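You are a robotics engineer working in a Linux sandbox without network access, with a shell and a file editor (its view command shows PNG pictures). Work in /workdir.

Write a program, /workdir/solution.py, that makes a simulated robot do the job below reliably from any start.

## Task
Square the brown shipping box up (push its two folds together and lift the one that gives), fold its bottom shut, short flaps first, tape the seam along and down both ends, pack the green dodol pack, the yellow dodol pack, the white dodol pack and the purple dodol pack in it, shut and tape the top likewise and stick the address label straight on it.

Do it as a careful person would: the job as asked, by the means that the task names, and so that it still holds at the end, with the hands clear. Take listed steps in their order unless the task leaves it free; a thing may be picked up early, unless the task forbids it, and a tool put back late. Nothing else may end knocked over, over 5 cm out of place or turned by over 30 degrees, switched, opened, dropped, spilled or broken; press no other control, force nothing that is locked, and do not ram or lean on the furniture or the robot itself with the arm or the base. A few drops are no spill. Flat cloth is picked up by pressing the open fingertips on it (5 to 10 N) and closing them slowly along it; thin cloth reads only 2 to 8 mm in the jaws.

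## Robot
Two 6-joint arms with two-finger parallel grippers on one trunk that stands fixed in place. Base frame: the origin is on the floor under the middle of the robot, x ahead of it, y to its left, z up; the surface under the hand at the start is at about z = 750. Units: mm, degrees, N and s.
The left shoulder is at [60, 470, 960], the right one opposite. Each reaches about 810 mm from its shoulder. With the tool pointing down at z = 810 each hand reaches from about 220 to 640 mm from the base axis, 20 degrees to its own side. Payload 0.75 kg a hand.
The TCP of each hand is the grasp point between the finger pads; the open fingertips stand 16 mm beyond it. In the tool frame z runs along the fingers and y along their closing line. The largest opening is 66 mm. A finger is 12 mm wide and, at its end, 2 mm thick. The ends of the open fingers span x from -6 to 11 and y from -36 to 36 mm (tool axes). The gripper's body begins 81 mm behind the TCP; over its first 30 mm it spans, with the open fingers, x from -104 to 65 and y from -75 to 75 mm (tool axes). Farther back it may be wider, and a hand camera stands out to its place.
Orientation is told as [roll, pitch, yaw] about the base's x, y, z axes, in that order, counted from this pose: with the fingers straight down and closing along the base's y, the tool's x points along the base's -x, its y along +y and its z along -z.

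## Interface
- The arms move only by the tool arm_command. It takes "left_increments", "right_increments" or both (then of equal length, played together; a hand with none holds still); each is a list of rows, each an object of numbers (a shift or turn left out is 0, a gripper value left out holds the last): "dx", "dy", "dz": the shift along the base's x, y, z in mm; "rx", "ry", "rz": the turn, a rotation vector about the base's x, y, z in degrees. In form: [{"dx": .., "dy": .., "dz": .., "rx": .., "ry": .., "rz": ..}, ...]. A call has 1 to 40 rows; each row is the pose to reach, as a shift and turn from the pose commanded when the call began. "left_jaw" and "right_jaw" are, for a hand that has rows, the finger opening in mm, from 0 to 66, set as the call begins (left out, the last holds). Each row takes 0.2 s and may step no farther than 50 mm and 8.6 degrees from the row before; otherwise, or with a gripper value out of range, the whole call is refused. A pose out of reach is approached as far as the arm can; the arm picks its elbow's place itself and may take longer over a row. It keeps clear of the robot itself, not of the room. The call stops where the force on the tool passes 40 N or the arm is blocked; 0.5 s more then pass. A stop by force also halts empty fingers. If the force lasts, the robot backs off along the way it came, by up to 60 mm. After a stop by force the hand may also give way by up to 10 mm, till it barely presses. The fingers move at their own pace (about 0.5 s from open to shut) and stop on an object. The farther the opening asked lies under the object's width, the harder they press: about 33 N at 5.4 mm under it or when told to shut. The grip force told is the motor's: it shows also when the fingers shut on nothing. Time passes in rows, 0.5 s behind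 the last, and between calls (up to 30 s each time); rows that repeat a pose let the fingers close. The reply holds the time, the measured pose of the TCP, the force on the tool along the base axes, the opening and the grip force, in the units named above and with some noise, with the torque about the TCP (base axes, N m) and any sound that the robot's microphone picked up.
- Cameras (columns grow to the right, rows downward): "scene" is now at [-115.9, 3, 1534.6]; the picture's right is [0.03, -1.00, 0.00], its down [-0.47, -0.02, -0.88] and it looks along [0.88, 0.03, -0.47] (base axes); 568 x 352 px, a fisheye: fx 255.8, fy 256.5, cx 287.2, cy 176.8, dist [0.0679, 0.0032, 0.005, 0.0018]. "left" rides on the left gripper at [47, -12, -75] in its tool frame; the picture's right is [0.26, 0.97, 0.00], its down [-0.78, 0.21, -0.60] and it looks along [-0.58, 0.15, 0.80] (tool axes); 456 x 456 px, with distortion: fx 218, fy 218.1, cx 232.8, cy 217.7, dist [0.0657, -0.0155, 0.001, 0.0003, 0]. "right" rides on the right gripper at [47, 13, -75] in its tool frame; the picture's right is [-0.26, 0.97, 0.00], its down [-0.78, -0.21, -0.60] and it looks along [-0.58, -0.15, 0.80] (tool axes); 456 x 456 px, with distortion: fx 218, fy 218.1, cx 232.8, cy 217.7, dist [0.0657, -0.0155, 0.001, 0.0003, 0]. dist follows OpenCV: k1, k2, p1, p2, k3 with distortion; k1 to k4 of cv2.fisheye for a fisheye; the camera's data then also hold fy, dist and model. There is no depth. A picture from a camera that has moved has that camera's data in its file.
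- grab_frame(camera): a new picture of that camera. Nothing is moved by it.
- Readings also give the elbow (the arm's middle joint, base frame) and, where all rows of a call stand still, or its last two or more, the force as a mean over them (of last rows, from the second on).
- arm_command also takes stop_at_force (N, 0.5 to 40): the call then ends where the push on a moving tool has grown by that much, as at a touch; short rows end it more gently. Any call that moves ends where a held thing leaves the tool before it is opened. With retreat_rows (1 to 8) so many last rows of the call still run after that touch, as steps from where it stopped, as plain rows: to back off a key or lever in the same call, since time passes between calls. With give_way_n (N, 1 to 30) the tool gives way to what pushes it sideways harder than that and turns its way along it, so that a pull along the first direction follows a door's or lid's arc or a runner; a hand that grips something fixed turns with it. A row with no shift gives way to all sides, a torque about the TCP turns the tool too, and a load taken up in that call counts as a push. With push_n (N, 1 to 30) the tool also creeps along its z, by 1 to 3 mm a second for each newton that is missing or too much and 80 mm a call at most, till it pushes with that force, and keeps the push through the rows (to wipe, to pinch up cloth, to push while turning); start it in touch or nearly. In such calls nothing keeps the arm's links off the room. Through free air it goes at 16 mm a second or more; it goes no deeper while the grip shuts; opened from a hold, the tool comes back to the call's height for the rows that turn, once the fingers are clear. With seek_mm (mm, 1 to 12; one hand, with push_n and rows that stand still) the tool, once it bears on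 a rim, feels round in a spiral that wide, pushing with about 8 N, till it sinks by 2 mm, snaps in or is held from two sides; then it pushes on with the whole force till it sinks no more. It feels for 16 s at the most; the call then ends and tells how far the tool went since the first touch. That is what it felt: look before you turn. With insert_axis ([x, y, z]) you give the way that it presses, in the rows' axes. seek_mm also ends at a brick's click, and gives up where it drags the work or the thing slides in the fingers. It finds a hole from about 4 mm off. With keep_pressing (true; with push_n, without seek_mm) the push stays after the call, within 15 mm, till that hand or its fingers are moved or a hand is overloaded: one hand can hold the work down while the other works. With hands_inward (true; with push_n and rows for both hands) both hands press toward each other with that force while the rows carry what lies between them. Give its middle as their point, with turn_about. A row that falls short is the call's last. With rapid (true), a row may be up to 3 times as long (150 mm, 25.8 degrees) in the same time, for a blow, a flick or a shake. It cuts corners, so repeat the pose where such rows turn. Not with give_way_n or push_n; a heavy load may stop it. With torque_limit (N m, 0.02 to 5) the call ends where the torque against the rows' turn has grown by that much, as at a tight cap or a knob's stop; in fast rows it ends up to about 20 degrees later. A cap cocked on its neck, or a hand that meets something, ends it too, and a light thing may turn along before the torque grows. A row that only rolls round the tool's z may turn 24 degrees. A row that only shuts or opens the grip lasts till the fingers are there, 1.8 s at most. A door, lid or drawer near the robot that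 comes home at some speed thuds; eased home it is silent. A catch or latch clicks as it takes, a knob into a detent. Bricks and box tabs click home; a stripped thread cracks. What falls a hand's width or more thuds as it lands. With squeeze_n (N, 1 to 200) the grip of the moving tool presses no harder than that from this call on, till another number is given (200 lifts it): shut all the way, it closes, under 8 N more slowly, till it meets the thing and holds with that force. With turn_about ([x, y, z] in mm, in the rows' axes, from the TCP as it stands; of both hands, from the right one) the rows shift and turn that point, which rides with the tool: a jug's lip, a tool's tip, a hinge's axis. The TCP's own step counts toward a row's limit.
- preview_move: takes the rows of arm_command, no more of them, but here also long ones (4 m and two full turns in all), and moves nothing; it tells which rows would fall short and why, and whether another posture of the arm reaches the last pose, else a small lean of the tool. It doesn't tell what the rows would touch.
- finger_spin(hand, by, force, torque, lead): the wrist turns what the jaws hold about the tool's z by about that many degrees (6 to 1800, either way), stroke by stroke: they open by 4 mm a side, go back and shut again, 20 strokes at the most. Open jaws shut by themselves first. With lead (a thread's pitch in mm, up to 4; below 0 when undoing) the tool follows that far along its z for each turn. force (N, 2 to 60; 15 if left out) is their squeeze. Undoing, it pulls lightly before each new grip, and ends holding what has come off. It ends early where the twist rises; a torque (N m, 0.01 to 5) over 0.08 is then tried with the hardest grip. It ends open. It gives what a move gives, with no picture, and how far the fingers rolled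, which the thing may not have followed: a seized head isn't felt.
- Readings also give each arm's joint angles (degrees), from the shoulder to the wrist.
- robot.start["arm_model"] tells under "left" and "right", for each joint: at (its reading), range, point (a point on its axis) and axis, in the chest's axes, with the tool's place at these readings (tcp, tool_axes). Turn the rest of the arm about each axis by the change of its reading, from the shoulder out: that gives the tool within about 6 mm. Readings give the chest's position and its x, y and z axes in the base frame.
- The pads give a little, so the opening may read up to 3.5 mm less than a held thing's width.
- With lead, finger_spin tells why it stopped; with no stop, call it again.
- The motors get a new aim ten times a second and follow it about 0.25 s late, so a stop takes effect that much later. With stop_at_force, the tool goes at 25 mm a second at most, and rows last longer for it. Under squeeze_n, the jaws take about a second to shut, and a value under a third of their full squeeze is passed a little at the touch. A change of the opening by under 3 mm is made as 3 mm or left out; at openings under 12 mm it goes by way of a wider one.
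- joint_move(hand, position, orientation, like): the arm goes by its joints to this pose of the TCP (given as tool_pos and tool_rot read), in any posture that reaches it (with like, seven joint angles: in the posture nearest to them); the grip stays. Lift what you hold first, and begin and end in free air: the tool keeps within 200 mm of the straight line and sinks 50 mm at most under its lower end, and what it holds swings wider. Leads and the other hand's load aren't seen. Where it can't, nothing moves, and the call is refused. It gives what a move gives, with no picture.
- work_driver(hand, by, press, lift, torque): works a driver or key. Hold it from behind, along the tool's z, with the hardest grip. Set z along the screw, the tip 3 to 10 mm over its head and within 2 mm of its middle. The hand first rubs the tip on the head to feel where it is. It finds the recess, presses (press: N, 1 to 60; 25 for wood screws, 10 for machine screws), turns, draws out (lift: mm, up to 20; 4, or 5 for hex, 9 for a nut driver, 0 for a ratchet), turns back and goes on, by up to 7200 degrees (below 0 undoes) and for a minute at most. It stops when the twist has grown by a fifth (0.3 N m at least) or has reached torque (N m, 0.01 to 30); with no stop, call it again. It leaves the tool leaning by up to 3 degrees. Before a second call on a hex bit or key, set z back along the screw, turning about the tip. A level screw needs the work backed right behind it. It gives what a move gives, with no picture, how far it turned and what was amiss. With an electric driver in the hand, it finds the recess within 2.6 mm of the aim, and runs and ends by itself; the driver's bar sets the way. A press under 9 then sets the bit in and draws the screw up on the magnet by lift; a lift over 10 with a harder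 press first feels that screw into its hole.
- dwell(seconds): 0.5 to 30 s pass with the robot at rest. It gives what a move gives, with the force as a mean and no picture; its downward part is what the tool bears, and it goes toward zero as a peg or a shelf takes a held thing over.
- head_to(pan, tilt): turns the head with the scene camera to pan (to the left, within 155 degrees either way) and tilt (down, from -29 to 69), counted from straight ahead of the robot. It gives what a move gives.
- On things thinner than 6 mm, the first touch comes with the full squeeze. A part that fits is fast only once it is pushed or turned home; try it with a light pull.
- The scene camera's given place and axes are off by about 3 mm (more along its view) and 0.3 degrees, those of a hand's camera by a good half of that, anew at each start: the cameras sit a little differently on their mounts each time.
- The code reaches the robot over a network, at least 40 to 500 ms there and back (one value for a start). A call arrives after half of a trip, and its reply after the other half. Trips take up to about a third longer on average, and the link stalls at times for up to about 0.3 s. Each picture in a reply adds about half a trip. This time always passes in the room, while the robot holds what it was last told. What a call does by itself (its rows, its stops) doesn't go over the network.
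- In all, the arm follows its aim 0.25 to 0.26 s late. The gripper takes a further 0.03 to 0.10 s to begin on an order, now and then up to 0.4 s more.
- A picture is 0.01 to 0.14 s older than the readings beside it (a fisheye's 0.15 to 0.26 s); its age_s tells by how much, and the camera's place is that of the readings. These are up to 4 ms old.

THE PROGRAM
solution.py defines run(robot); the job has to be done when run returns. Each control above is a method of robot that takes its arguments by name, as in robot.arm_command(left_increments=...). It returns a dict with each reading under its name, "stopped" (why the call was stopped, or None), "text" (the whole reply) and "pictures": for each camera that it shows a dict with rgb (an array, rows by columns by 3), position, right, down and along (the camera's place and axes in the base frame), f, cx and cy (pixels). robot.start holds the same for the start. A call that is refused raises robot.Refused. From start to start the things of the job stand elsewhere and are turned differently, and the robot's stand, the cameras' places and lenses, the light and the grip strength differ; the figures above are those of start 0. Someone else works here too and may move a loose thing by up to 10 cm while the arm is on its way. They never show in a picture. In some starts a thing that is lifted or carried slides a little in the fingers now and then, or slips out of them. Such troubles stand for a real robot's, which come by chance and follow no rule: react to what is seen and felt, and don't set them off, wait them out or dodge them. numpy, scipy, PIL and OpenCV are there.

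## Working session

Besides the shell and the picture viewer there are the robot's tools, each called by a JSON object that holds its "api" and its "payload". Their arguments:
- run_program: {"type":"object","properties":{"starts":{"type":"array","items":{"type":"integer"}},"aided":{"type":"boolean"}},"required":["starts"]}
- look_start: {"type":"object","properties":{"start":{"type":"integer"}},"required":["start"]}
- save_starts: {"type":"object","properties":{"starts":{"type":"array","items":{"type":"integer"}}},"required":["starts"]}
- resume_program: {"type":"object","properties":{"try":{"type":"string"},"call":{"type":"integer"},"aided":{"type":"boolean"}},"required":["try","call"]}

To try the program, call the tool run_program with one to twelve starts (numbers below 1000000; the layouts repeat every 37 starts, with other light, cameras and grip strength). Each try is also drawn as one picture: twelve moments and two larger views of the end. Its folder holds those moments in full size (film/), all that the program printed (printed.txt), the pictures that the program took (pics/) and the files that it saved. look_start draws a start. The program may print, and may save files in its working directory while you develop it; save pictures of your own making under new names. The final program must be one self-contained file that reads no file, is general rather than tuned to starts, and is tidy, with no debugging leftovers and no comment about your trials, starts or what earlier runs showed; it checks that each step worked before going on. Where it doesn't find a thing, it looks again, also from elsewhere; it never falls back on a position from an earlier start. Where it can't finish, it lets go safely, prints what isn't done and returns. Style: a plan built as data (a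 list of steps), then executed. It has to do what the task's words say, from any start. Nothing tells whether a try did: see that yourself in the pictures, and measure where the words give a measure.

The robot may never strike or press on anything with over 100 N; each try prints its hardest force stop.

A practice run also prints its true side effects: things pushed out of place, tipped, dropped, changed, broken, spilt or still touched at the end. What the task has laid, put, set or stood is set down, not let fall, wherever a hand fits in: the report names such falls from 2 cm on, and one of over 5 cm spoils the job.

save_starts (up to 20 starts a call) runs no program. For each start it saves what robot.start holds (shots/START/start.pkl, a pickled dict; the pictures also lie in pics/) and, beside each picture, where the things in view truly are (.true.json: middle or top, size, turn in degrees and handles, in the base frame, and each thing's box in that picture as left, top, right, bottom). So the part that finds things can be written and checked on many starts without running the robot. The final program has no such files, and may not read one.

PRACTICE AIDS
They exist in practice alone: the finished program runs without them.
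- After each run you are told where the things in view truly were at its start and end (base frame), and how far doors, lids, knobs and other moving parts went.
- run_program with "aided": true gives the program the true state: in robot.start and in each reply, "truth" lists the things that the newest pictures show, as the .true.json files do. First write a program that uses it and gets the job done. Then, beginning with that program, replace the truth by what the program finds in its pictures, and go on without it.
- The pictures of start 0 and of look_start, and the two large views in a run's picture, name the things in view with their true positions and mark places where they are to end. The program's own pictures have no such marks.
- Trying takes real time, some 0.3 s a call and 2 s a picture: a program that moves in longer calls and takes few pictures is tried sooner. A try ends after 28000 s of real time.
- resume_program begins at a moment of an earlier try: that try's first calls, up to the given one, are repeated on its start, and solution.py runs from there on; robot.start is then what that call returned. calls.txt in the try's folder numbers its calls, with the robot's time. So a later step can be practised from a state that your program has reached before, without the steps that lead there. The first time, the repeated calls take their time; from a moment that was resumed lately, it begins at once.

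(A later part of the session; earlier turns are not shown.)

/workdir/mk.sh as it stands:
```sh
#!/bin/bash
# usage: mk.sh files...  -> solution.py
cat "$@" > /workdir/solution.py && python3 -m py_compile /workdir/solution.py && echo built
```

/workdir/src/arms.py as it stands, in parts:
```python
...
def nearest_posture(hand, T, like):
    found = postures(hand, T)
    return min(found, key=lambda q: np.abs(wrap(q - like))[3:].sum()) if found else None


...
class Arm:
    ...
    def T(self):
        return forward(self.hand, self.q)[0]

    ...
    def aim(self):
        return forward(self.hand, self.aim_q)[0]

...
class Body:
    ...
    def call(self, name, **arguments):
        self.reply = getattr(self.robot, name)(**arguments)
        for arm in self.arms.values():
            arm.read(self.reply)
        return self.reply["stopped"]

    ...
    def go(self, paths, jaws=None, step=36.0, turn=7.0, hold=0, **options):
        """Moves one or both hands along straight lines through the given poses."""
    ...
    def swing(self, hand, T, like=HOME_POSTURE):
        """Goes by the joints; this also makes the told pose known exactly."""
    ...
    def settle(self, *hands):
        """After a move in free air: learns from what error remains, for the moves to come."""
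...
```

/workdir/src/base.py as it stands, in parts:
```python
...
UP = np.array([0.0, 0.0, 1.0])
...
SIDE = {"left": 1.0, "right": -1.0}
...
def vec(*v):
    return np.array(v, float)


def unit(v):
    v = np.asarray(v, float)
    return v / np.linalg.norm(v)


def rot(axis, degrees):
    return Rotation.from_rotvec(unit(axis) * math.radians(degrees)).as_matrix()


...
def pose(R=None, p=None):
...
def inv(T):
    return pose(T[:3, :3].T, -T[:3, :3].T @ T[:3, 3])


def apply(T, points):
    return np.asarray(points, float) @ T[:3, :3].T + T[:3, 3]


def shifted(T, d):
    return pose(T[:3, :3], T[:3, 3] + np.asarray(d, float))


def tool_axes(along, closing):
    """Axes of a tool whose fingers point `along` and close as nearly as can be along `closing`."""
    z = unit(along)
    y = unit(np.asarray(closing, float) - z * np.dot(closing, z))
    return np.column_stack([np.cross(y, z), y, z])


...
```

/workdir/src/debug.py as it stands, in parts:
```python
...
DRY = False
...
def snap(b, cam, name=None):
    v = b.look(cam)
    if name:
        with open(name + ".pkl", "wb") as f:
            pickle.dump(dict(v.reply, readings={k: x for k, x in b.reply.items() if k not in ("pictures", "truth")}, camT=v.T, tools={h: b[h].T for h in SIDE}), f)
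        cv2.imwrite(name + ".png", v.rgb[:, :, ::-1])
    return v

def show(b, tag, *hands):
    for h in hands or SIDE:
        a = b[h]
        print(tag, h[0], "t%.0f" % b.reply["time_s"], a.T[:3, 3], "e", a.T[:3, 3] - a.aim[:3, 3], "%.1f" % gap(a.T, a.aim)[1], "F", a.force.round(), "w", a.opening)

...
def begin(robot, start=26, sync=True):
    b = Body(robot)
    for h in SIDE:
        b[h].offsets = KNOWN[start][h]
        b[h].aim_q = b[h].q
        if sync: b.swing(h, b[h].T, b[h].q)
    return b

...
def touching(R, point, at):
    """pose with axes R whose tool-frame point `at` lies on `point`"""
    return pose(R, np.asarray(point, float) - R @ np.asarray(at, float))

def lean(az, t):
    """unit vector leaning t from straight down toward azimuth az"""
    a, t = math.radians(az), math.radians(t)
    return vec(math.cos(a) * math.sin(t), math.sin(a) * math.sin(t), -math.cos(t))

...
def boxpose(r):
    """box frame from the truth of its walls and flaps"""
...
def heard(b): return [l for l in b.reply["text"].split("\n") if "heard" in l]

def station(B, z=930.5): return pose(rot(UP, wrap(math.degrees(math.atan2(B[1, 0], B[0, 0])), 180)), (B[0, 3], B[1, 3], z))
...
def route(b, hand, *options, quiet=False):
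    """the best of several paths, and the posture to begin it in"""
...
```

```bash
cd /workdir; for f in e9 e16 e23 e24 e25 e28; do echo "---- $f"; cat exp/$f.py; done
```

```text
---- e9

def run(robot):
    b = begin(robot)
    x0, yB = 440, -207
    PL, PR = vec(3, -3, 12), vec(12, 0, 12)
    def hands(theta, alpha, pre, shift=0, lift=0):
        k = min(theta / 70, 1); m = np.clip((theta - 112) / 28, 0, 1)
        a, be = math.radians(alpha), math.radians(theta - alpha)
        out = 3 * k - pre
        A = vec(x0, yB - shift + 220 * math.cos(a), 754.5 + 220 * math.sin(a))
        C = vec(x0, yB - shift - 160 * math.cos(be), 756 + 160 * math.sin(be))
        d = unit(A - C)
        RL = tool_axes(lean(-90, 30 + 15 * k - 10 * m), (0, 1, 0))
        RR = tool_axes(lean(90, 10 - 13 * k + 28 * m), (1, 0, 0))
        if RR[1, 0] < 0: RR = RR @ rot(UP, 180)
        return touching(RL, A + d * out + UP * lift, PL), touching(RR, C - d * out + UP * lift, PR)
    def go(states, **kw):
        p = [hands(*s) for s in states]
        return b.go({"left": [x[0] for x in p], "right": [x[1] for x in p]}, **kw)
    def rep(tag):
        A, C = apply(b["left"].T, PL), apply(b["right"].T, PR)
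        d = np.linalg.norm(A - C)
        print(tag, "A", A, "C", C, "theta %.0f" % math.degrees(math.acos(np.clip(((d - 5) ** 2 - 220 ** 2 - 160 ** 2) / 2 / 220 / 160, -1, 1))), b["left"].force, b["right"].force)
        boxtruth(snap(b, "scene", "s_" + tag).reply)
    go([(112, 25, 7, 60)]); rep("a")
    go([(124, 38, 7, 30), (136, 50, 7, 10)], step=8); rep("b")
    b.call("dwell", seconds=15); rep("c")
    go([(124, 38, 7, 30), (112, 25, 7, 70), (100, 12, 4, 90), (92, 4, 0, 90)], step=12); rep("relax")
    go([(92, 2, -25, 90), (92, 2, -50, 90, 60)], step=12); rep("off")
    b.call("dwell", seconds=10); rep("wait")
---- e16

def run(robot):
    b = begin(robot)
    B = boxpose(snap(b, "scene", "s0").reply)
    def rep(tag, cam="scene"): boxtruth(snap(b, cam, tag).reply, tag + " t%.0f" % b.reply["time_s"])
    c = B[:3, 3]; yaw = math.degrees(math.atan2(B[1, 0], B[0, 0])) + 90
    S = pose(rot(UP, yaw), (c[0], c[1], 923))
    def finger(h, a, r, tilt, off=3.5):
        s = SIDE[h]; a = math.radians(a)
        u, w = r * math.sin(a) - off * math.cos(a), r * math.cos(a) + off * math.sin(a)
        return S @ touching(tool_axes(lean(-90 * s, tilt), (s, 0, 0)), (0, s * (110 - u), w), (11, 0, 16))
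    def both(a, off=3.5): return {h: finger(h, a, 50, np.interp(a, (70, 90, 130, 150), (28, 25, 15, 10)), off) for h in SIDE}
    def go(*states, **kw): return b.go({h: [s[h] for s in states] for h in SIDE}, **kw)
    pre = both(70, 25)
    for h in SIDE: b.swing(h, shifted(pre[h], (0, SIDE[h] * 10, 70)))
    go(pre); b.settle("left", "right")
    for top, secs in ((128, 30), (128, 60), (128, 120), (138, 20), (148, 20)):
        go(*[both(a) for a in (75, 90, 105, 120, top)], step=10)
        for k in range(max(1, secs // 30)): b.call("dwell", seconds=min(secs, 30))
        rep("a%d" % top)
        go(both(110), both(85), pre, step=12); rep("rest")
        if secs == 120 or top == 148:
            b.call("dwell", seconds=30); rep("later")
---- e23

def run(robot):
    b = begin(robot)
    B = boxpose(snap(b, "scene", "s0").reply)
    def rep(tag, cam="scene"): show(b, tag); r = snap(b, cam, tag).reply; boxtruth(r); return boxpose(r)
    def go(*states, **kw):
        if b.go({h: [s[h] for s in states] for h in states[0]}, **kw): raise Failed("stop")
    go({h: shifted(b[h].aim, (0, 20 * SIDE[h], 60)) for h in SIDE}, {h: shifted(b[h].aim, (0, 130 * SIDE[h], 110)) for h in SIDE})
    grasp = B @ pose(tool_axes((0, 0, 1), (0, 1, 0)), (0, 81.75, -48 - 81 + 16))
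    H = inv(B) @ grasp
    def at(yaw, c): return pose(rot(UP, yaw) @ np.diag([1., -1, -1]), c)
    path = [shifted(grasp, (0, 0, 70)), grasp, shifted(grasp, (0, 0, 20)), at(-45, (400, -70, 899)) @ H, at(-22, (400, -60, 899)) @ H, at(-22, (400, -60, 878)) @ H]
    path, q0 = best_flip(b, "right", path)
    b.swing("right", path[0], q0)
    b.move("right", path[0], jaw=40); b.settle("right"); b.move("right", path[1], step=15); b.grip("right", 0)
    b.move("right", *path[2:5], step=20); b.move("right", path[5], step=6); b.grip("right", 40)
    b.move("right", shifted(b["right"].aim, (0, 0, 70)), jaw=40)
    B = rep("turned")
    if DRY: B = at(-22, (400, -60, 879))
    def station(B): return pose(rot(UP, wrap(math.degrees(math.atan2(B[1, 0], B[0, 0])), 180)), (B[0, 3], B[1, 3], 927))
    S = station(B)
    def spot(s, x, a, r, off):
        a = math.radians(a)
        u, w = r * math.sin(a) - off * math.cos(a), r * math.cos(a) + off * math.sin(a)
        return vec(x, s * (80 - u), w)
    def finger(h, a, r, tilt, off, turn=0):
        s = SIDE[h]
        return S @ touching(rot(UP, turn) @ tool_axes(lean(-90 * s, tilt), (s, 0, 0)), spot(s, -45, a, r, off + 3.5), (-4 if a < 90 - tilt else 11, 0, 16))
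    def both(a, off=0): return {h: finger(h, a, 50, np.interp(a, (0, 90), (60, 45)), off) for h in SIDE}
    pre = both(0, 22)
    for h in SIDE:
        b.move(h, shifted(b[h].aim, (0, SIDE[h] * 40, 20)), jaw=66)
        b.swing(h, shifted(pre[h], (0, SIDE[h] * 30, 70)))
    go(pre); b.settle("left", "right")
    go(both(0), both(15, -3), both(29, -5), both(45, -6), step=8); rep("a45")
    go(both(60, -7), both(75, -8), both(90, -10), step=8); rep("a90")
    b.call("dwell", seconds=15)
    b.move("right", finger("right", 90, 42, 50, -10), step=5)
    b.move("left", finger("left", 90, 60, 50, -5), finger("left", 90, 93, 52, -5), finger("left", 90, 93, 52, -14), step=6); B = rep("cross")
    b.move("right", shifted(b["right"].aim, (-15, -40, 70)), step=15)
    if not DRY: S = station(B)
    b.move("left", finger("left", 90, 80, 40, -20, 55), step=4, turn=4); rep("held")
    # gun
    G = pose(rot(UP, 10), (459, -498, 779))
    grasp = G @ down((-52, -18, -4), 180)
    H = inv(G @ down((-52, -18, -4), 0, 43) @ pose(rot(UP, 180))) @ G
    best = None
    for turn in (-120 - 2, 240 - 2):
        def held(p, yaw, at): R = rot(UP, yaw) @ rot(Y_AXIS, p) @ H[:3, :3].T; return pose(R, at)
        path = [shifted(grasp, (0, 0, 70)), grasp] + [shifted(grasp, G[:3, :3] @ vec(193 * (1 - math.cos(a)), 0, 193 * math.sin(a))) for a in (0.25, 0.5, 0.75)] + [held(43, 10 + turn * t, (450, -500 + 80 * t, 1000 + 50 * t)) for t in np.linspace(0, 1, 6)] + [held(85, 10 + turn, (500, -330, 1100))]
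        for q in postures("right", path[0]):
            qs = [q]
            for T in spaced({0: path[0]}, {0: path}, 30, 6)[0]:
                n = nearest_posture("right", T, qs[-1])
                if not in_range(n, 2) or np.abs(n - qs[-1]).max() > 40: break
                qs.append(n)
            else: best = path, q; print("gun path", turn, q, qs[-1])
    path, q = best
    b.move("right", shifted(b["right"].aim, (0, -80, 30)), jaw=46)
    b.swing("right", shifted(path[0], (0, 0, 80)), q)
    b.move("right", path[0]); b.settle("right"); snap(b, "right", "gun0"); b.move("right", grasp, step=15); show(b, "g", "right")
    b.grip("right", 0); snap(b, "right", "gun1")
    b["right"].load = (0.25, vec(50, 0, 45))
    b.move("right", *path[2:5], step=12)
    if not DRY: gun_in_hand(b, H, snap(b, "scene", "s1").reply)
    b["right"].load = (0.4, vec(50, 0, 45))
    b.move("right", path[5], step=12)
    if not DRY: gun_in_hand(b, H, snap(b, "scene", "s2").reply); snap(b, "right", "gun2")
    b.move("right", *path[6:], step=25, turn=7)
    if not DRY: gun_in_hand(b, H, snap(b, "scene", "s3").reply); snap(b, "right", "gun3")
---- e24

def run(robot):
    b = begin(robot, sync=False)
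    B = boxpose(snap(b, "scene", "s0").reply)
    def rep(tag, cam="scene"): show(b, tag); r = snap(b, cam, tag).reply; boxtruth(r); return boxpose(r)
    def station(B): return pose(rot(UP, wrap(math.degrees(math.atan2(B[1, 0], B[0, 0])), 180)), (B[0, 3], B[1, 3], 930.5))
    S = station(B)
    def finger(h, x, y, z, tilt, turn=0, roll=0, which=0):
        s = SIDE[h]
        R = rot(UP, turn) @ rot(vec(0, 1, 0), roll) @ tool_axes(lean(-90 * s, tilt), (s, 0, 0))
        return S @ touching(R, (x, y, z), (11, which * s * 34, 16))
    b.swing("right", (finger("right", -45, -34, 0, 47), -8 * UP), b["right"].q)
    b.swing("left", (finger("left", -45, 31, 0, 45), -8 * UP), b["left"].q)
    b.move("right", (finger("right", -45, -38, 0, 55), -11 * UP), step=4, turn=3); rep("sync")
    b["left"].tip = vec(11, 34, 16)
    b.move("left", *[(finger("left", -11, 31, 0, tilt, turn, roll, 1), -7 * UP) for tilt, turn, roll in ((45, 0, 8), (40, 30, 10), (35, 60, 10))], step=5, turn=4); rep("swung")
    b["left"].tip = vec(11, 0, 16)
    b.move("left", (finger("left", -11, 31, 0, 35, 62, 0, 1), -14 * UP), step=4, turn=3); rep("both")
    b.move("right", finger("right", -45, -38, 12, 55), shifted(finger("right", -45, -80, 70, 55), (0, 0, 0)), step=12); rep("held")
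    # gun
    G = pose(rot(UP, 10), (459, -498, 779))
    grasp = G @ down((-52, -18, -4), 180)
    H = inv(G @ down((-52, -18, -4), 0, 38) @ pose(rot(UP, 180))) @ G
    best = None
    for turn in (-120 - 2, 240 - 2):
        def held(p, yaw, at): R = rot(UP, yaw) @ rot(Y_AXIS, p) @ H[:3, :3].T; return pose(R, at)
        path = [shifted(grasp, (0, 0, 70)), grasp] + [shifted(grasp, G[:3, :3] @ vec(193 * (1 - math.cos(a)), 0, 193 * math.sin(a))) for a in (0.25, 0.5, 0.75)] + [held(38, 10 + turn * t, (450, -500 + 80 * t, 1000 + 50 * t)) for t in np.linspace(0, 1, 6)] + [held(85, 10 + turn, (500, -330, 1100))]
        for q in postures("right", path[0]):
            qs = [q]
            for T, _ in spaced({0: path[0]}, {0: path}, 30, 6)[0]:
                n = nearest_posture("right", T, qs[-1])
                if not in_range(n, 2) or np.abs(n - qs[-1]).max() > 40: break
                qs.append(n)
            else: best = path, q; print("gun path", turn, q, qs[-1])
    path, q = best
    b.move("right", shifted(b["right"].aim, (0, -80, 30)), jaw=46)
    b.swing("right", shifted(path[0], (0, 0, 80)), q)
    b.move("right", path[0]); b.settle("right"); snap(b, "right", "gun0"); b.move("right", grasp, step=15); show(b, "g", "right")
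    b.grip("right", 0); snap(b, "right", "gun1")
    b["right"].load = (0.25, vec(50, 0, 45))
    b.move("right", *path[2:5], step=12)
    if not DRY: gun_in_hand(b, H, snap(b, "scene", "s1").reply)
    b["right"].load = (0.4, vec(50, 0, 45))
    b.move("right", path[5], step=12)
    if not DRY: gun_in_hand(b, H, snap(b, "scene", "s2").reply); snap(b, "right", "gun2")
    b.move("right", *path[6:], step=25, turn=7)
    if not DRY: gun_in_hand(b, H, snap(b, "scene", "s3").reply); snap(b, "right", "gun3")
---- e25

def run(robot):
    b = begin(robot, sync=False)
    R, L = b["right"], b["left"]
    R.load = (0.4, vec(50, 0, 45))
    r = snap(b, "scene", "s0").reply; B = boxpose(r); boxtruth(r)
    S = pose(rot(UP, wrap(math.degrees(math.atan2(B[1, 0], B[0, 0])), 180)), (B[0, 3], B[1, 3], 930.5))
    G = pose(rot(UP, 10), (459, -498, 779))
    H = gun_in_hand(b, inv(G @ down((-52, -18, -4), 0, 38) @ pose(rot(UP, 180))) @ G, r)
    R.tip = apply(H, ROLLER)
    b.swing("right", R.T, R.q)
    def finger(h, x, y, z, tilt, turn=0, roll=0, which=0):
        s = SIDE[h]
        M = rot(UP, turn) @ rot(vec(0, 1, 0), roll) @ tool_axes(lean(-90 * s, tilt), (s, 0, 0))
        return S @ touching(M, (x, y, z), (11, which * s * 34, 16))
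    def at(x, z, tilt=0, y=0, f=(0, 0)):
        M = rot(Y_AXIS, -tilt) @ np.column_stack([(0, 0, -1), (1, 0, 0), (0, -1, 0)])
        return S @ pose(M, vec(x, y, z) - M @ ROLLER) @ inv(H), S[:3, :3] @ vec(f[0], 0, f[1])
    def step(tag, *poses, **kw):
        b.move("right", *poses, **dict(dict(step=6, turn=3, hold=2), **kw))
        print(tag, "roller", apply(inv(S) @ R.T @ H, ROLLER), "F", S[:3, :3].T @ R.force, heard(b))
        v = snap(b, "scene", tag); boxtruth(v.reply)
        if not DRY and "red tape gun" in truth(v.reply): gun_in_hand(b, H, v.reply)
    b.move("right", at(150, 10, 0, -130), at(150, -20, 0, 0), at(145, -58), turn=5); b.settle("right")
    r = snap(b, "scene", "s2").reply
    if not DRY and "red tape gun" in truth(r): H = gun_in_hand(b, H, r)
    step("touch", at(130, -58), at(126, -58), at(126, -58, f=(-7, 0)))
    step("up", at(126, -12, f=(-7, 0)))
    step("edge", at(126, -2, f=(-5, 0)), at(122, 8, f=(-4, -4)), at(113, 12.5, f=(-2, -6)), at(100, 12.5, 3, f=(-1, -8)))
    step("top", at(35, 12.5, 10, f=(-1, -8)))
    L.tip = vec(11, 0, 16)
    b.swing("left", finger("left", -11, 31, 3, 35, 62, 0, 1), L.q)
    b.move("left", finger("left", -11, 31, 15, 35, 62, 0, 1), finger("left", -10, 58, 18, 45), finger("left", -10, 58, 0, 45), (finger("left", -10, 58, 0, 45), -12 * UP), step=10)
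    boxtruth(snap(b, "scene", "side").reply)
    step("top2", at(-40, 12.5, 35, f=(-1, -8)), at(-100, 12.5, 52, f=(-1, -8)))
    step("edge2", at(-113, 12.5, 52, f=(0, -6)), at(-122, 9, 54, f=(2, -4)), at(-126, -2, 55, f=(5, -1)), at(-126, -12, 55, f=(6, 0)))
    step("wall", at(-126, -62, 55, f=(6, 0)))
    step("t40", at(-126, -62, 40, f=(5, 0)))
    step("t30", at(-128, -62, 30, f=(5, 0)))
    step("t20", at(-133, -62, 20, f=(5, 0)))
    step("away", at(-160, -62, 20), at(-165, 20, 20, -60))
---- e28

def run(robot):
    b = begin(robot, sync=False)
    R, L = b["right"], b["left"]
    R.load = (0.4, vec(50, 0, 45))
    r = snap(b, "scene", "s0").reply; B = boxpose(r); boxtruth(r)
    S = station(B)
    H = gun_in_hand(b, GUN_H, r)
    R.tip = apply(H, ROLLER)
    at = lambda *a, **k: roller_at(S, H, *a, **k)
    b.swing("right", at(30, 10, 10, f=(0, -6)), R.q)
    def step(tag, *poses, **kw):
        b.move("right", *poses, **dict(dict(step=6, turn=3, hold=2), **kw))
        h = heard(b); r = snap(b, "scene", tag).reply; gun_report(b, tag, r, S, H, h)
    L.tip = vec(11, 0, 16)
    b.swing("left", finger(S, "left", -11, 31, 3, 35, 62, 0, 1), L.q)
    b.move("left", finger(S, "left", -11, 31, 15, 35, 62, 0, 1), finger(S, "left", 10, 90, 40, 50, 30), step=12)
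    step("free", at(-30, 10, 30, f=(0, -6)), at(-80, 10, 50, f=(0, -6)))
    if not DRY: S = station(boxpose(snap(b, "scene").reply))
    hold = lambda z: finger(S, "left", 45, 8, z, 50, 25)
    b.move("left", hold(25), hold(0), (hold(0), -16 * UP), step=8)
    step("top2", at(-112, 10, 52, f=(0, -6)))
    step("edge2", at(-118, 8, 52, f=(0, -4)), at(-127, 0, 54, f=(0, -1)), at(-127, -5, 55))
    step("touch", at(-123.5, -6, 55), at(-123.5, -8, 55, f=(2, 0)))
    step("wall", at(-123.5, -25, 55, f=(2, 0)))
    step("wall2", at(-123.5, -25, 55, f=(4, 0)), at(-123.5, -42, 55, f=(4, 0)))
    step("wall3", at(-123.5, -42, 55, f=(6, 0)), at(-123.5, -60, 55, f=(6, 0)))
    step("t40", at(-124, -60, 40, f=(3, 0)))
    step("t30", at(-128, -60, 30, f=(3, 0)))
    step("away", at(-175, -60, 30), at(-175, 20, 20, -160))
```

```bash
cd /workdir; cat > exp/e32.py <<'EOF'

def run(robot):
    b = begin(robot, sync=False)
    R, L = b["right"], b["left"]
    for h in SIDE: b.swing(h, b[h].T, b[h].q)
    S = station(boxpose(snap(b, "scene", "s0").reply))
    def palm(h, z, pitch, roll, off=0, f=0):
        s = SIDE[h]
        along = lean(-90 * s, 90 - pitch)
        M = rot(along, -s * roll) @ tool_axes(along, (-s, 0, 0))
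        at = (3.5, 0, 16)
        return S @ touching(M, (0, s * (83.5 + off + 7.5 * math.sin(math.radians(pitch))), z - 930.5), at), S[:3, 1] * -s * f
    for h in SIDE:
        b[h].tip = vec(3.5, 0, 16); b.swing(h, palm(h, 960, 45, 0, 50), vec(30, 10, 90, 50, 50, 95))
    b.go({h: [palm(h, 870, 45, 0, 10)] for h in SIDE}, {h: 66 for h in SIDE}); b.settle(*SIDE)
    def rep(tag):
        show(b, tag); boxpose(snap(b, "scene", tag).reply)
        print([nearest_posture(h, b[h].told, b[h].read_q) - b[h].read_q for h in SIDE])
    for pitch, F in ((45, 14), (20, 7), (20, 14)):
        b.go({h: [palm(h, 870, pitch, 0, 10)] for h in SIDE})
        b.go({h: [palm(h, 870, pitch, 0), palm(h, 870, pitch, 0, 0, F)] for h in SIDE}, step=4); rep("grip%d_%d" % (pitch, F))
        b.go({h: [palm(h, 895, pitch, 0, 0, F)] for h in SIDE}, step=5); rep("up%d_%d" % (pitch, F))
        b.go({h: [palm(h, 870, pitch, 0, 0, F), palm(h, 870, pitch, 0), palm(h, 870, pitch, 0, 10)] for h in SIDE}, step=5)
        if not DRY: S = station(boxpose(snap(b, "scene").reply))
EOF
./mk.sh src/base.py src/cam.py src/boxmodel.py src/arms.py src/debug.py exp/e32.py; python3 dry.py runs/040_start26/s0.pkl | tail -3
```

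```text
built
box at [398.  -54.5 879. ] x [0.92, -0.39, 0.0] z [0.0, 0.0, -1.0] n 9 err 0.2
[array([ 0.,  0.,  0.,  0.,  0., -0.]), array([-0.,  0.,  0., -0.,  0.,  0.])]
dry ok, t 757.6999999999997
```

{"api": "resume_program", "payload": {"try": "036_start26", "call": 236, "aided": true}}

```text
start 26: the program ran to its end; ended at 763 s after 27 calls; force stops 0; side effects: none; picture: runs/041_start26/film.png
truly, at the start (base frame, mm): brown shipping box middle [440.0, -97.0, 752.0], turned -90.0 degrees; green dodol pack middle [346.0, 207.0, 768.0], turned -170.0 degrees; brown shipping box inside top [398.0, -97.0, 833.0], turned -90.0 degrees; yellow dodol pack middle [330.0, 98.0, 768.0], turned 0.0 degrees; white dodol pack middle [467.0, 196.0, 768.0], turned -100.0 degrees; purple dodol pack middle [448.0, 98.0, 768.0], turned 6.0 degrees; address label middle [563.0, 158.0, 825.0], turned -90.0 degrees; brown shipping box left bottom flap middle [355.0, -67.0, 758.0], turned to 0.0 degrees (shut 90.0, open 0.0); brown shipping box front bottom flap middle [351.0, -97.0, 752.0], turned to 0.0 degrees (shut 90.0, open 0.0); brown shipping box left wall middle [440.0, -67.0, 758.0], turned to 2.0 degrees (shut 90.0, open 0.0); brown shipping box back bottom flap middle [351.0, -257.0, 761.0], turned to 0.0 degrees (shut 90.0, open 0.0); brown shipping box back wall middle [440.0, -257.0, 761.0], turned to 178.0 degrees (shut 90.0, open 0.0); brown shipping box left top flap middle [525.0, -67.0, 758.0], turned to 0.0 degrees (shut 90.0, open 0.0); brown shipping box front top flap middle [529.0, -97.0, 752.0], turned to 0.0 degrees (shut 90.0, open 0.0); brown shipping box back top flap middle [529.0, -257.0, 761.0], turned to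 0.0 degrees (shut 90.0, open 0.0); label feeder middle [601.0, 158.0, 787.0], turned -90.0 degrees
truly, at the end (base frame, mm): brown shipping box middle [427.0, 15.0, 879.0], turned 157.0 degrees; green dodol pack middle [346.0, 207.0, 768.0], turned -170.0 degrees; brown shipping box inside top [395.0, -60.0, 921.0], turned 157.0 degrees; yellow dodol pack middle [330.0, 98.0, 768.0], turned 0.0 degrees; white dodol pack middle [467.0, 196.0, 768.0], turned -100.0 degrees; purple dodol pack middle [449.0, 111.0, 768.0], turned 2.0 degrees; brown shipping box back wall middle [364.0, -136.0, 879.0], turned to 89.9 degrees (shut 90.0, open 0.0); brown shipping box front top flap middle [427.0, 15.0, 790.0], turned to 0.2 degrees (shut 90.0, open 0.0); brown shipping box back top flap middle [364.0, -136.0, 790.0], turned to 0.0 degrees (shut 90.0, open 0.0); brown shipping box back bottom flap middle [380.0, -99.0, 927.0], turned to 90.5 degrees (shut 90.0, open 0.0); brown shipping box front bottom flap middle [411.0, -22.0, 927.0], turned to 90.5 degrees (shut 90.0, open 0.0); brown shipping box right bottom flap middle [330.0, -33.0, 920.0], turned to 94.3 degrees (shut 90.0, open 0.0); brown shipping box right wall middle [292.0, -17.0, 879.0], turned to 90.1 degrees (shut 90.0, open 0.0); brown shipping box left wall middle [498.0, -104.0, 879.0], turned to 90.1 degrees (shut 90.0, open 0.0); brown shipping box right top flap middle [292.0, -17.0, 794.0], turned to 0.0 degrees (shut 90.0, open 0.0); label feeder middle [601.0, 158.0, 787.0], turned -90.0 degrees
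truly, parts that move: brown shipping box left bottom flap turns from 90 (shut) to 0 (open) degrees: 0 at the start, 0 to 0 on the way, 0 at the end; brown shipping box front bottom flap turns from 90 (shut) to 0 (open) degrees: 0 at the start, 0 to 90.5 on the way, 90.5 at the end; brown shipping box left wall turns from 90 (shut) to 0 (open) degrees: 2 at the start, 2 to 90.1 on the way, 90.1 at the end; brown shipping box back bottom flap turns from 90 (shut) to 0 (open) degrees: 0 at the start, 0 to 90.6 on the way, 90.5 at the end; brown shipping box back wall turns from 90 (shut) to 0 (open) degrees: 178 at the start, 89.9 to 178 on the way, 89.9 at the end; brown shipping box left top flap turns from 90 (shut) to 0 (open) degrees: 0 at the start, 0 to 0 on the way, 0 at the end; brown shipping box front top flap turns from 90 (shut) to 0 (open) degrees: 0 at the start, 0 to 0.3 on the way, 0.2 at the end; brown shipping box back top flap turns from 90 (shut) to 0 (open) degrees: 0 at the start, 0 to 0.9 on the way, 0 at the end
box at [398.  -54.5 879. ] x [0.92, -0.39, 0.0] z [0.0, 0.0, -1.0] n 9 err 0.2
grip45_14 l t734 [435.9  37.5 876.8] e [-2.1 -2.5 -2.1] 0.6 F [ 8. 31.  1.] w 66.0
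grip45_14 r t734 [ 355.1 -147.   874.2] e [-2.9  2.  -4.6] 0.7 F [-12. -26.   5.] w 65.7
box at [397.3 -55.  879. ] x [0.92, -0.38, 0.0] z [0.0, -0.0, -1.0] n 10 err 0.5
[array([ 6.8, -0.5, -1.1,  2.6,  0.3, -0.4]), array([ 1.6, -0.7, -1.6,  0.5,  0.6, -0.3])]
up45_14 l t737 [435.5  37.9 905.2] e [-2.4 -2.1  1.3] 0.4 F [12. 26. -7.] w 66.0
up45_14 r t737 [ 351.2 -145.2  900.8] e [-6.9  3.8 -3. ] 0.7 F [-10. -21.  -6.] w 65.7
box at [397.5 -54.4 879.4] x [0.92, -0.39, 0.0] z [0.0, 0.0, -1.0] n 10 err 0.6
[array([ 6.9, -2.7, -1.3,  1.9,  0.7, -0.2]), array([ 1.1, -2.3, -2.1,  0.3,  1. , -0.6])]
box at [396. -60. 879.] x [0.92, -0.39, 0.0] z [0.0, -0.0, -1.0] n 10 err 0.3
grip20_7 l t745 [434.8  31.7 872.7] e [-1.3 -2.4  0.5] 0.3 F [ 5. 16.  3.] w 66.0
grip20_7 r t745 [ 353.6 -153.7  867.7] e [-2.2  0.3 -4.5] 0.8 F [-11. -17.   6.] w 65.7
box at [395.  -61.3 879.3] x [0.92, -0.39, -0.0] z [0.0, 0.0, -1.0] n 10 err 0.7
[array([ 3.4, -0.4, -0.4,  0.9,  0.2,  0.1]), array([ 0.7, -0.4, -1.1, -0. ,  0.6,  0.3])]
up20_7 l t748 [433.8  32.7 900.2] e [-2.4 -1.4  3.1] 0.6 F [20.  8. -5.] w 66.0
up20_7 r t748 [ 353.8 -152.8  895.2] e [-2.   1.2 -1.9] 0.5 F [ -3. -13.  -8.] w 65.7
box at [395.2 -60.2 879.7] x [0.92, -0.39, 0.0] z [0.0, 0.01, -1.0] n 10 err 0.6
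[array([ 3.4, -2.3, -0.8,  0.7,  0.9,  0.4]), array([ 0.8, -2.2, -0.8, -0.2,  0.5,  0.1])]
box at [395.5 -60.6 879. ] x [0.92, -0.39, 0.0] z [0.0, -0.0, -1.0] n 10 err 0.9
grip20_14 l t756 [433.4  32.2 868.8] e [-1.9 -1.5 -3.4] 0.5 F [ 6. 34.  0.] w 66.0
grip20_14 r t756 [ 351.7 -153.   866.6] e [-4.   1.8 -5.6] 1.2 F [-14. -27.   5.] w 65.7
box at [395.1 -60.9 879. ] x [0.92, -0.38, 0.0] z [0.0, -0.0, -1.0] n 10 err 0.5
[array([ 7.1, -1.4, -0.6,  1.3,  0.3, -0.2]), array([ 1.6, -0.6, -1.4,  0.6,  0.9, -0.4])]
up20_14 l t759 [436.2  33.6 899. ] e [ 0.9 -0.   1.9] 0.4 F [24. 20. -6.] w 66.0
up20_14 r t759 [ 351.5 -150.2  897.7] e [-4.2  4.6  0.5] 0.7 F [ -4. -18.  -8.] w 65.7
box at [395.8 -58.5 879. ] x [0.93, -0.38, 0.0] z [0.0, -0.0, -1.0] n 10 err 0.4
[array([ 7.3, -2.7, -0.3,  1. ,  0.8, -0.1]), array([ 1.4, -2.1, -1.1, -0.2,  0.4, -0.2])]
box at [395.3 -60.4 879. ] x [0.92, -0.39, 0.0] z [0.0, -0.0, -1.0] n 10 err 0.4
```

```bash
cd /workdir
cat > exp/e33.py <<'EOF'

def run(robot):
    b = begin(robot, sync=False)
    R, L = b["right"], b["left"]
    for h in SIDE: b.swing(h, b[h].T, b[h].q)
    S = station(boxpose(snap(b, "scene", "s0").reply))
    def vee(h, z, pitch, off=0, f=0, w=50):
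        s = SIDE[h]
        az = -45 if h == "left" else 135
        along = lean(az, 90 - pitch)
        flat = lean(az, 90)
        M = tool_axes(along, np.cross(flat, UP))
        corner = vec(-s * 113.5, s * 83.5, z - 930.5)
        return S @ touching(M, corner + flat * (w / 2 - off - 7.5 * math.sin(math.radians(pitch))), (3.5, 0, 16)), S[:3, :3] @ unit(-corner * (1, 1, 0)) * f
    for h in SIDE:
        b[h].tip = vec(3.5, 0, 16)
        path, q = route(b, h, [vee(h, 990, 45, 50), vee(h, 880, 45, 10)], [(T @ pose(rot(UP, 180)), f) for T, f in [vee(h, 990, 45, 50), vee(h, 880, 45, 10)]][:0] or [vee(h, 990, 45, 50), vee(h, 880, 45, 10)])
        print(path[0][0][2, 0])
        b.swing(h, path[0], q)
    b.go({h: [vee(h, 880, 45, 50), vee(h, 880, 45, 10)] for h in SIDE}, {h: 50 for h in SIDE}); b.settle(*SIDE)
    def rep(tag):
        show(b, tag); boxpose(snap(b, "scene", tag).reply)
        print([nearest_posture(h, b[h].told, b[h].read_q) - b[h].read_q for h in SIDE])
    for pitch, F in ((45, 7), (45, 14)):
        b.go({h: [vee(h, 880, pitch, 10)] for h in SIDE})
        b.go({h: [vee(h, 880, pitch), vee(h, 880, pitch, 0, F)] for h in SIDE}, step=4); rep("grip%d_%d" % (pitch, F))
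        snap(b, "left", "l%d" % F); snap(b, "right", "r%d" % F)
        b.go({h: [vee(h, 905, pitch, 0, F)] for h in SIDE}, step=5); rep("up%d_%d" % (pitch, F))
        b.call("dwell", seconds=5); rep("wait")
        b.go({h: [vee(h, 880, pitch, 0, F), vee(h, 880, pitch), vee(h, 880, pitch, 10)] for h in SIDE}, step=5)
        if not DRY: S = station(boxpose(snap(b, "scene").reply))
EOF
./mk.sh src/base.py src/cam.py src/boxmodel.py src/arms.py src/debug.py exp/e33.py; python3 dry.py runs/040_start26/s0.pkl | grep -v "^\[arr\|^box"
```

```text
built
left option 0 score 17 [ 49.7  -5.6 120.   31.2  25.3 138.2] [ 51.8  13.  121.   79.6  11.5  89.1] min|q5| 12
0.7071067811865475
right option 0 score 21 [14.3 29.4 70.5 44.5 88.4 77.5] [19.  36.  81.3 47.5 73.1 68. ] min|q5| 73
0.7071067811865475
dry ok, t 758.4999999999999
```

{"api": "resume_program", "payload": {"try": "036_start26", "call": 236, "aided": true}}

```text
start 26: the program ran to its end; ended at 773 s after 32 calls; force stops 0; side effects: none; picture: runs/042_start26/film.png
truly, at the start (base frame, mm): brown shipping box middle [440.0, -97.0, 752.0], turned -90.0 degrees; green dodol pack middle [346.0, 207.0, 768.0], turned -170.0 degrees; brown shipping box inside top [398.0, -97.0, 833.0], turned -90.0 degrees; yellow dodol pack middle [330.0, 98.0, 768.0], turned 0.0 degrees; white dodol pack middle [467.0, 196.0, 768.0], turned -100.0 degrees; purple dodol pack middle [448.0, 98.0, 768.0], turned 6.0 degrees; address label middle [563.0, 158.0, 825.0], turned -90.0 degrees; brown shipping box left bottom flap middle [355.0, -67.0, 758.0], turned to 0.0 degrees (shut 90.0, open 0.0); brown shipping box front bottom flap middle [351.0, -97.0, 752.0], turned to 0.0 degrees (shut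 90.0, open 0.0); brown shipping box left wall middle [440.0, -67.0, 758.0], turned to 2.0 degrees (shut 90.0, open 0.0); brown shipping box back bottom flap middle [351.0, -257.0, 761.0], turned to 0.0 degrees (shut 90.0, open 0.0); brown shipping box back wall middle [440.0, -257.0, 761.0], turned to 178.0 degrees (shut 90.0, open 0.0); brown shipping box left top flap middle [525.0, -67.0, 758.0], turned to 0.0 degrees (shut 90.0, open 0.0); brown shipping box front top flap middle [529.0, -97.0, 752.0], turned to 0.0 degrees (shut 90.0, open 0.0); brown shipping box back top flap middle [529.0, -257.0, 761.0], turned to 0.0 degrees (shut 90.0, open 0.0); label feeder middle [601.0, 158.0, 787.0], turned -90.0 degrees
truly, at the end (base frame, mm): brown shipping box middle [423.0, 25.0, 879.0], turned 159.0 degrees; green dodol pack middle [346.0, 207.0, 768.0], turned -170.0 degrees; brown shipping box inside top [394.0, -51.0, 921.0], turned 159.0 degrees; yellow dodol pack middle [330.0, 98.0, 768.0], turned 0.0 degrees; purple dodol pack middle [449.0, 111.0, 768.0], turned 2.0 degrees; address label middle [563.0, 158.0, 825.0], turned -90.0 degrees; brown shipping box right wall middle [288.0, -10.0, 879.0], turned to 89.0 degrees (shut 90.0, open 0.0); brown shipping box left wall middle [497.0, -91.0, 879.0], turned to 89.0 degrees (shut 90.0, open 0.0); brown shipping box right bottom flap middle [326.0, -26.0, 920.0], turned to 94.4 degrees (shut 90.0, open 0.0); brown shipping box left bottom flap middle [459.0, -76.0, 919.0], turned to 96.1 degrees (shut 90.0, open 0.0); brown shipping box back wall middle [362.0, -127.0, 879.0], turned to 91.0 degrees (shut 90.0, open 0.0); brown shipping box front bottom flap middle [409.0, -13.0, 927.0], turned to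 90.5 degrees (shut 90.0, open 0.0); brown shipping box right top flap middle [288.0, -10.0, 794.0], turned to 0.0 degrees (shut 90.0, open 0.0); brown shipping box left top flap middle [497.0, -91.0, 794.0], turned to -0.0 degrees (shut 90.0, open 0.0); brown shipping box back bottom flap middle [377.0, -89.0, 927.0], turned to 90.5 degrees (shut 90.0, open 0.0); brown shipping box front top flap middle [423.0, 24.0, 790.0], turned to 1.4 degrees (shut 90.0, open 0.0)
truly, parts that move: brown shipping box left bottom flap turns from 90 (shut) to 0 (open) degrees: 0 at the start, 0 to 96.1 on the way, 96.1 at the end; brown shipping box front bottom flap turns from 90 (shut) to 0 (open) degrees: 0 at the start, 0 to 90.5 on the way, 90.5 at the end; brown shipping box left wall turns from 90 (shut) to 0 (open) degrees: 2 at the start, 2 to 90.1 on the way, 89 at the end; brown shipping box back bottom flap turns from 90 (shut) to 0 (open) degrees: 0 at the start, 0 to 90.6 on the way, 90.5 at the end; brown shipping box back wall turns from 90 (shut) to 0 (open) degrees: 178 at the start, 89.9 to 178 on the way, 91 at the end; brown shipping box left top flap turns from 90 (shut) to 0 (open) degrees: 0 at the start, 0 to 0 on the way, -0 at the end; brown shipping box front top flap turns from 90 (shut) to 0 (open) degrees: 0 at the start, 0 to 1.5 on the way, 1.4 at the end; brown shipping box back top flap turns from 90 (shut) to 0 (open) degrees: 0 at the start, 0 to 1.3 on the way, 0.4 at the end
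36.  81.3 47.5 73.1 68. ] min|q5| 73
0.7071067811865475
grip45_7 l t736 [325.7  59.  888.7] e [-2.5 -2.1 -0.1] 0.6 F [-14.  16.   4.] w 50.8
grip45_7 r t736 [ 465.8 -165.5  890.4] e [-2.   4.6  1.5] 0.9 F [ 16. -10.   0.] w 50.2
box at [395.  -52.9 879. ] x [0.93, -0.37, 0.0] z [0.0, -0.0, -1.0] n 10 err 0.6
[array([-0.1, -0.3, -1.1,  2.2, -0.5, -1.7]), array([ 3.1, -2.2, -0.1,  1. ,  0.6, -0.9])]
up45_7 l t740 [322.7  60.8 909.7] e [-5.5 -0.3 -4.2] 0.9 F [-10.  11.  -5.] w 50.8
up45_7 r t740 [ 463.8 -163.   915.6] e [-4.   7.2  1.8] 0.6 F [  8. -11.  -6.] w 50.2
box at [392.2 -51.1 902.7] x [0.93, -0.37, 0.01] z [-0.0, -0.02, -1.0] n 11 err 0.7
[array([-0.1, -2.5, -1.7,  0. , -0.3, -0. ]), array([ 2.7, -2.5, -0.8,  1.1,  1. , -0.5])]
wait l t746 [323.5  59.4 913.2] e [-4.7 -1.7 -0.7] 0.7 F [-9. 10. -4.] w 50.8
wait r t746 [ 465.4 -163.7  917.9] e [-2.4  6.5  4.1] 0.7 F [ 10. -12.   0.] w 50.2
box at [393.5 -52.1 905.4] x [0.93, -0.37, 0.0] z [-0.0, -0.02, -1.0] n 11 err 0.7
[array([-0.1, -2.2, -1.4,  0.3, -0.3, -0.5]), array([ 2.8, -2.3, -0.5,  1.3,  0.9, -0.7])]
stopped: stopped in row 11 (left hand): the held thing left the tool; the commanded pose is now the measured one
box at [396.3 -54.8 879. ] x [0.93, -0.38, 0.0] z [0.0, -0.0, -1.0] n 11 err 0.6
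grip45_14 l t757 [323.7  55.9 890. ] e [-1.4 -4.   1.2] 0.9 F [-13.  18.   5.] w 51.1
grip45_14 r t757 [ 468.1 -163.9  890.2] e [0.7 5.7 1.4] 0.7 F [ 20. -23.   4.] w 51.1
box at [394.7 -54.4 879.7] x [0.94, -0.35, -0.01] z [-0.01, 0.0, -1.0] n 11 err 0.9
[array([-0.1, -0.5, -1.5, -1.7, -0.6,  2.4]), array([ 6.6, -0.7, -0.1,  1.7,  0.8, -0.4])]
up45_14 l t760 [319.1  57.3 914.3] e [-6.  -2.7  0.5] 0.8 F [-13.  12.  -5.] w 51.1
up45_14 r t760 [ 462.9 -162.8  915.6] e [-4.5  6.8  1.8] 0.3 F [ 12. -22.  -8.] w 51.1
box at [390.  -52.9 904.6] x [0.94, -0.35, -0.0] z [-0.0, 0.0, -1.0] n 11 err 1.1
[array([-0.4, -2.2, -1.9,  1.1, -0.4, -0.7]), array([ 6.4, -2.4, -1. ,  1.3,  1.2, -0.5])]
wait l t767 [319.6  56.5 917.3] e [-5.5 -3.5  3.5] 0.8 F [-12.  14.  -4.] w 51.1
wait r t767 [ 463.8 -163.2  918. ] e [-3.7  6.4  4.2] 0.6 F [ 15. -23.  -6.] w 51.1
box at [390.8 -53.5 907.2] x [0.94, -0.35, -0.01] z [-0.01, 0.0, -1.0] n 11 err 1.1
[array([-0.4, -1.9, -1.7,  1.4, -0.5, -1.1]), array([ 6.3, -2.1, -0.8,  1.8,  1.2, -0.8])]
stopped: stopped in row 12 (right hand): the held thing left the tool; the commanded pose is now the measured one
box at [392.6 -50.7 879. ] x [0.93, -0.36, 0.0] z [0.0, 0.0, -1.0] n 11 err 0.7
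```

```bash
cd /workdir
cat > exp/e34.py <<'EOF'

def run(robot):
    b = begin(robot, sync=False)
    R, L = b["right"], b["left"]
    for h in SIDE: b.swing(h, b[h].T, b[h].q)
    S = station(boxpose(snap(b, "scene", "s0").reply), 862)
    yaw0 = math.degrees(math.atan2(S[1, 0], S[0, 0]))
    diag = unit((113.5, -83.5, 0))
    def state(turn, roll, z, xy=S[:2, 3]): return pose(rot(UP, yaw0 + turn) @ rot(diag, roll), (*xy, z))
    def vee(h, B, pitch, off=0, f=0, w=50):
        s = SIDE[h]
        az = -45 if h == "left" else 135
        flat = lean(az, 90)
        M = tool_axes(lean(az, 90 - pitch), np.cross(flat, UP))
        corner = vec(-s * 113.5, s * 83.5, 0)
        return B @ touching(M, corner + flat * (w / 2 - off - 7.5 * abs(math.sin(math.radians(pitch)))), (3.5, 0, 16)), B[:3, :3] @ diag * s * f
    F = 8
    end = 750 + 930.5 - 862
    def path(h, way):
        A, Z = state(0, 0, 862), state(-15, way * 180, end)
        return [vee(h, shifted(A, (0, 0, 110)), 45, 50), vee(h, A, 45, 50), vee(h, A, 45, 10), vee(h, A, 45), vee(h, A, 45, 0, F), vee(h, state(0, 0, 910), 45, 0, F), vee(h, state(-25, 0, 960), 45, 0, F), vee(h, state(-28, 0, 1010), 0, 0, F)] + [vee(h, state(-28, way * a, 1010), 0, 0, F) for a in range(15, 181, 15)] + [vee(h, state(-25, way * 180, 920), -40, 0, F), vee(h, shifted(Z, (0, 0, 20)), -45, 0, F), vee(h, shifted(Z, (0, 0, -4)), -45, 0, F), vee(h, Z, -45), vee(h, Z, -45, 45), vee(h, shifted(Z, (0, 0, 160)), -45, 60)]
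    for way in (1, -1):
        try: plans = {h: route(b, h, path(h, way)) for h in SIDE}; good = plans
        except Failed as e: print(way, e)
    P = {h: good[h][0] for h in SIDE}
    for h in SIDE:
        b[h].tip = vec(3.5, 0, 16); b.swing(h, P[h][0], good[h][1])
    def step(tag, i, j, **kw):
        b.go({h: P[h][i:j] for h in SIDE}, **kw); r = snap(b, "scene", tag).reply
        print(tag, heard(b), *[b[h].T[:3, 3] - b[h].aim[:3, 3] for h in SIDE]); B = boxpose(r)
        if not DRY: print("   in hand", [apply(inv(B) @ b[h].T, (3.5, 0, 16)) for h in SIDE])
    b.go({h: P[h][1:3] for h in SIDE}, {h: 50 for h in SIDE}); b.settle(*SIDE)
    step("grip", 3, 5, step=4)
    step("up", 5, 6, step=10)
    step("high", 6, 8, step=15, turn=4)
    step("half", 8, 14, turn=5)
    step("over", 14, 20, turn=5)
    step("low", 20, 22, step=15, turn=4)
    step("down", 22, 23, step=5)
    step("free", 23, 25, step=10, jaws={h: 66 for h in SIDE})
    step("away", 25, 26)
EOF
./mk.sh src/base.py src/cam.py src/boxmodel.py src/arms.py src/debug.py exp/e34.py; python3 dry.py runs/040_start26/s0.pkl | grep -v "^\[arr\|^box"
```

```text
built
left option 0 score 17 [ 49.7  -4.  122.1  35.7  22.2 133.3] [ 44.3  -4.1 119.8  36.2  25.9 -48.8] min|q5| 11
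right option 0 score 21 [14.3 30.2 72.7 44.6 86.3 75.4] [  13.2   24.    80.6   44.    87.4 -108.2] min|q5| 54
left option 0 score 16 [  49.7   -4.   122.1 -144.3  -22.2  -46.7] [  44.3   -4.1  119.8 -143.8  -25.9  131.2] min|q5| 11
right option 0 score -1 [  14.3   30.2   72.7 -135.4  -86.3 -104.6] [  13.2   24.    80.6 -136.   -87.4   71.8] min|q5| 54
grip [] [ 4.2 -8.8 11. ] [-21.2  33.   23.2]
up [] [ 3.4 -9.1 30. ] [-20.7  32.8  30.1]
high [] [-16.4 -12.3   2.9] [-15.3  15.7   1.7]
half [] [-20.1 -13.   18.3] [-11.2  16.8   7. ]
over [] [-20.8 -14.2  19.6] [-10.   16.4   7.8]
low [] [-12.6  -7.9   1. ] [-15.5  27.5   8.9]
down [] [-14.  -10.    2.7] [-15.4  27.7   6.8]
free [] [ 2.7 -2.3 17.2] [4.9 0.3 6.6]
away [] [ 3.2 -1.3 21.8] [ 1.1 -0.9 25.1]
dry ok, t 761.0
```

```bash
cd /workdir; sed -i 's/for way in (1, -1):/for way in (1,):/' exp/e34.py; ./mk.sh src/base.py src/cam.py src/boxmodel.py src/arms.py src/debug.py exp/e34.py; python3 dry.py runs/040_start26/s0.pkl | tail -1
```

```text
built
dry ok, t 761.0
```

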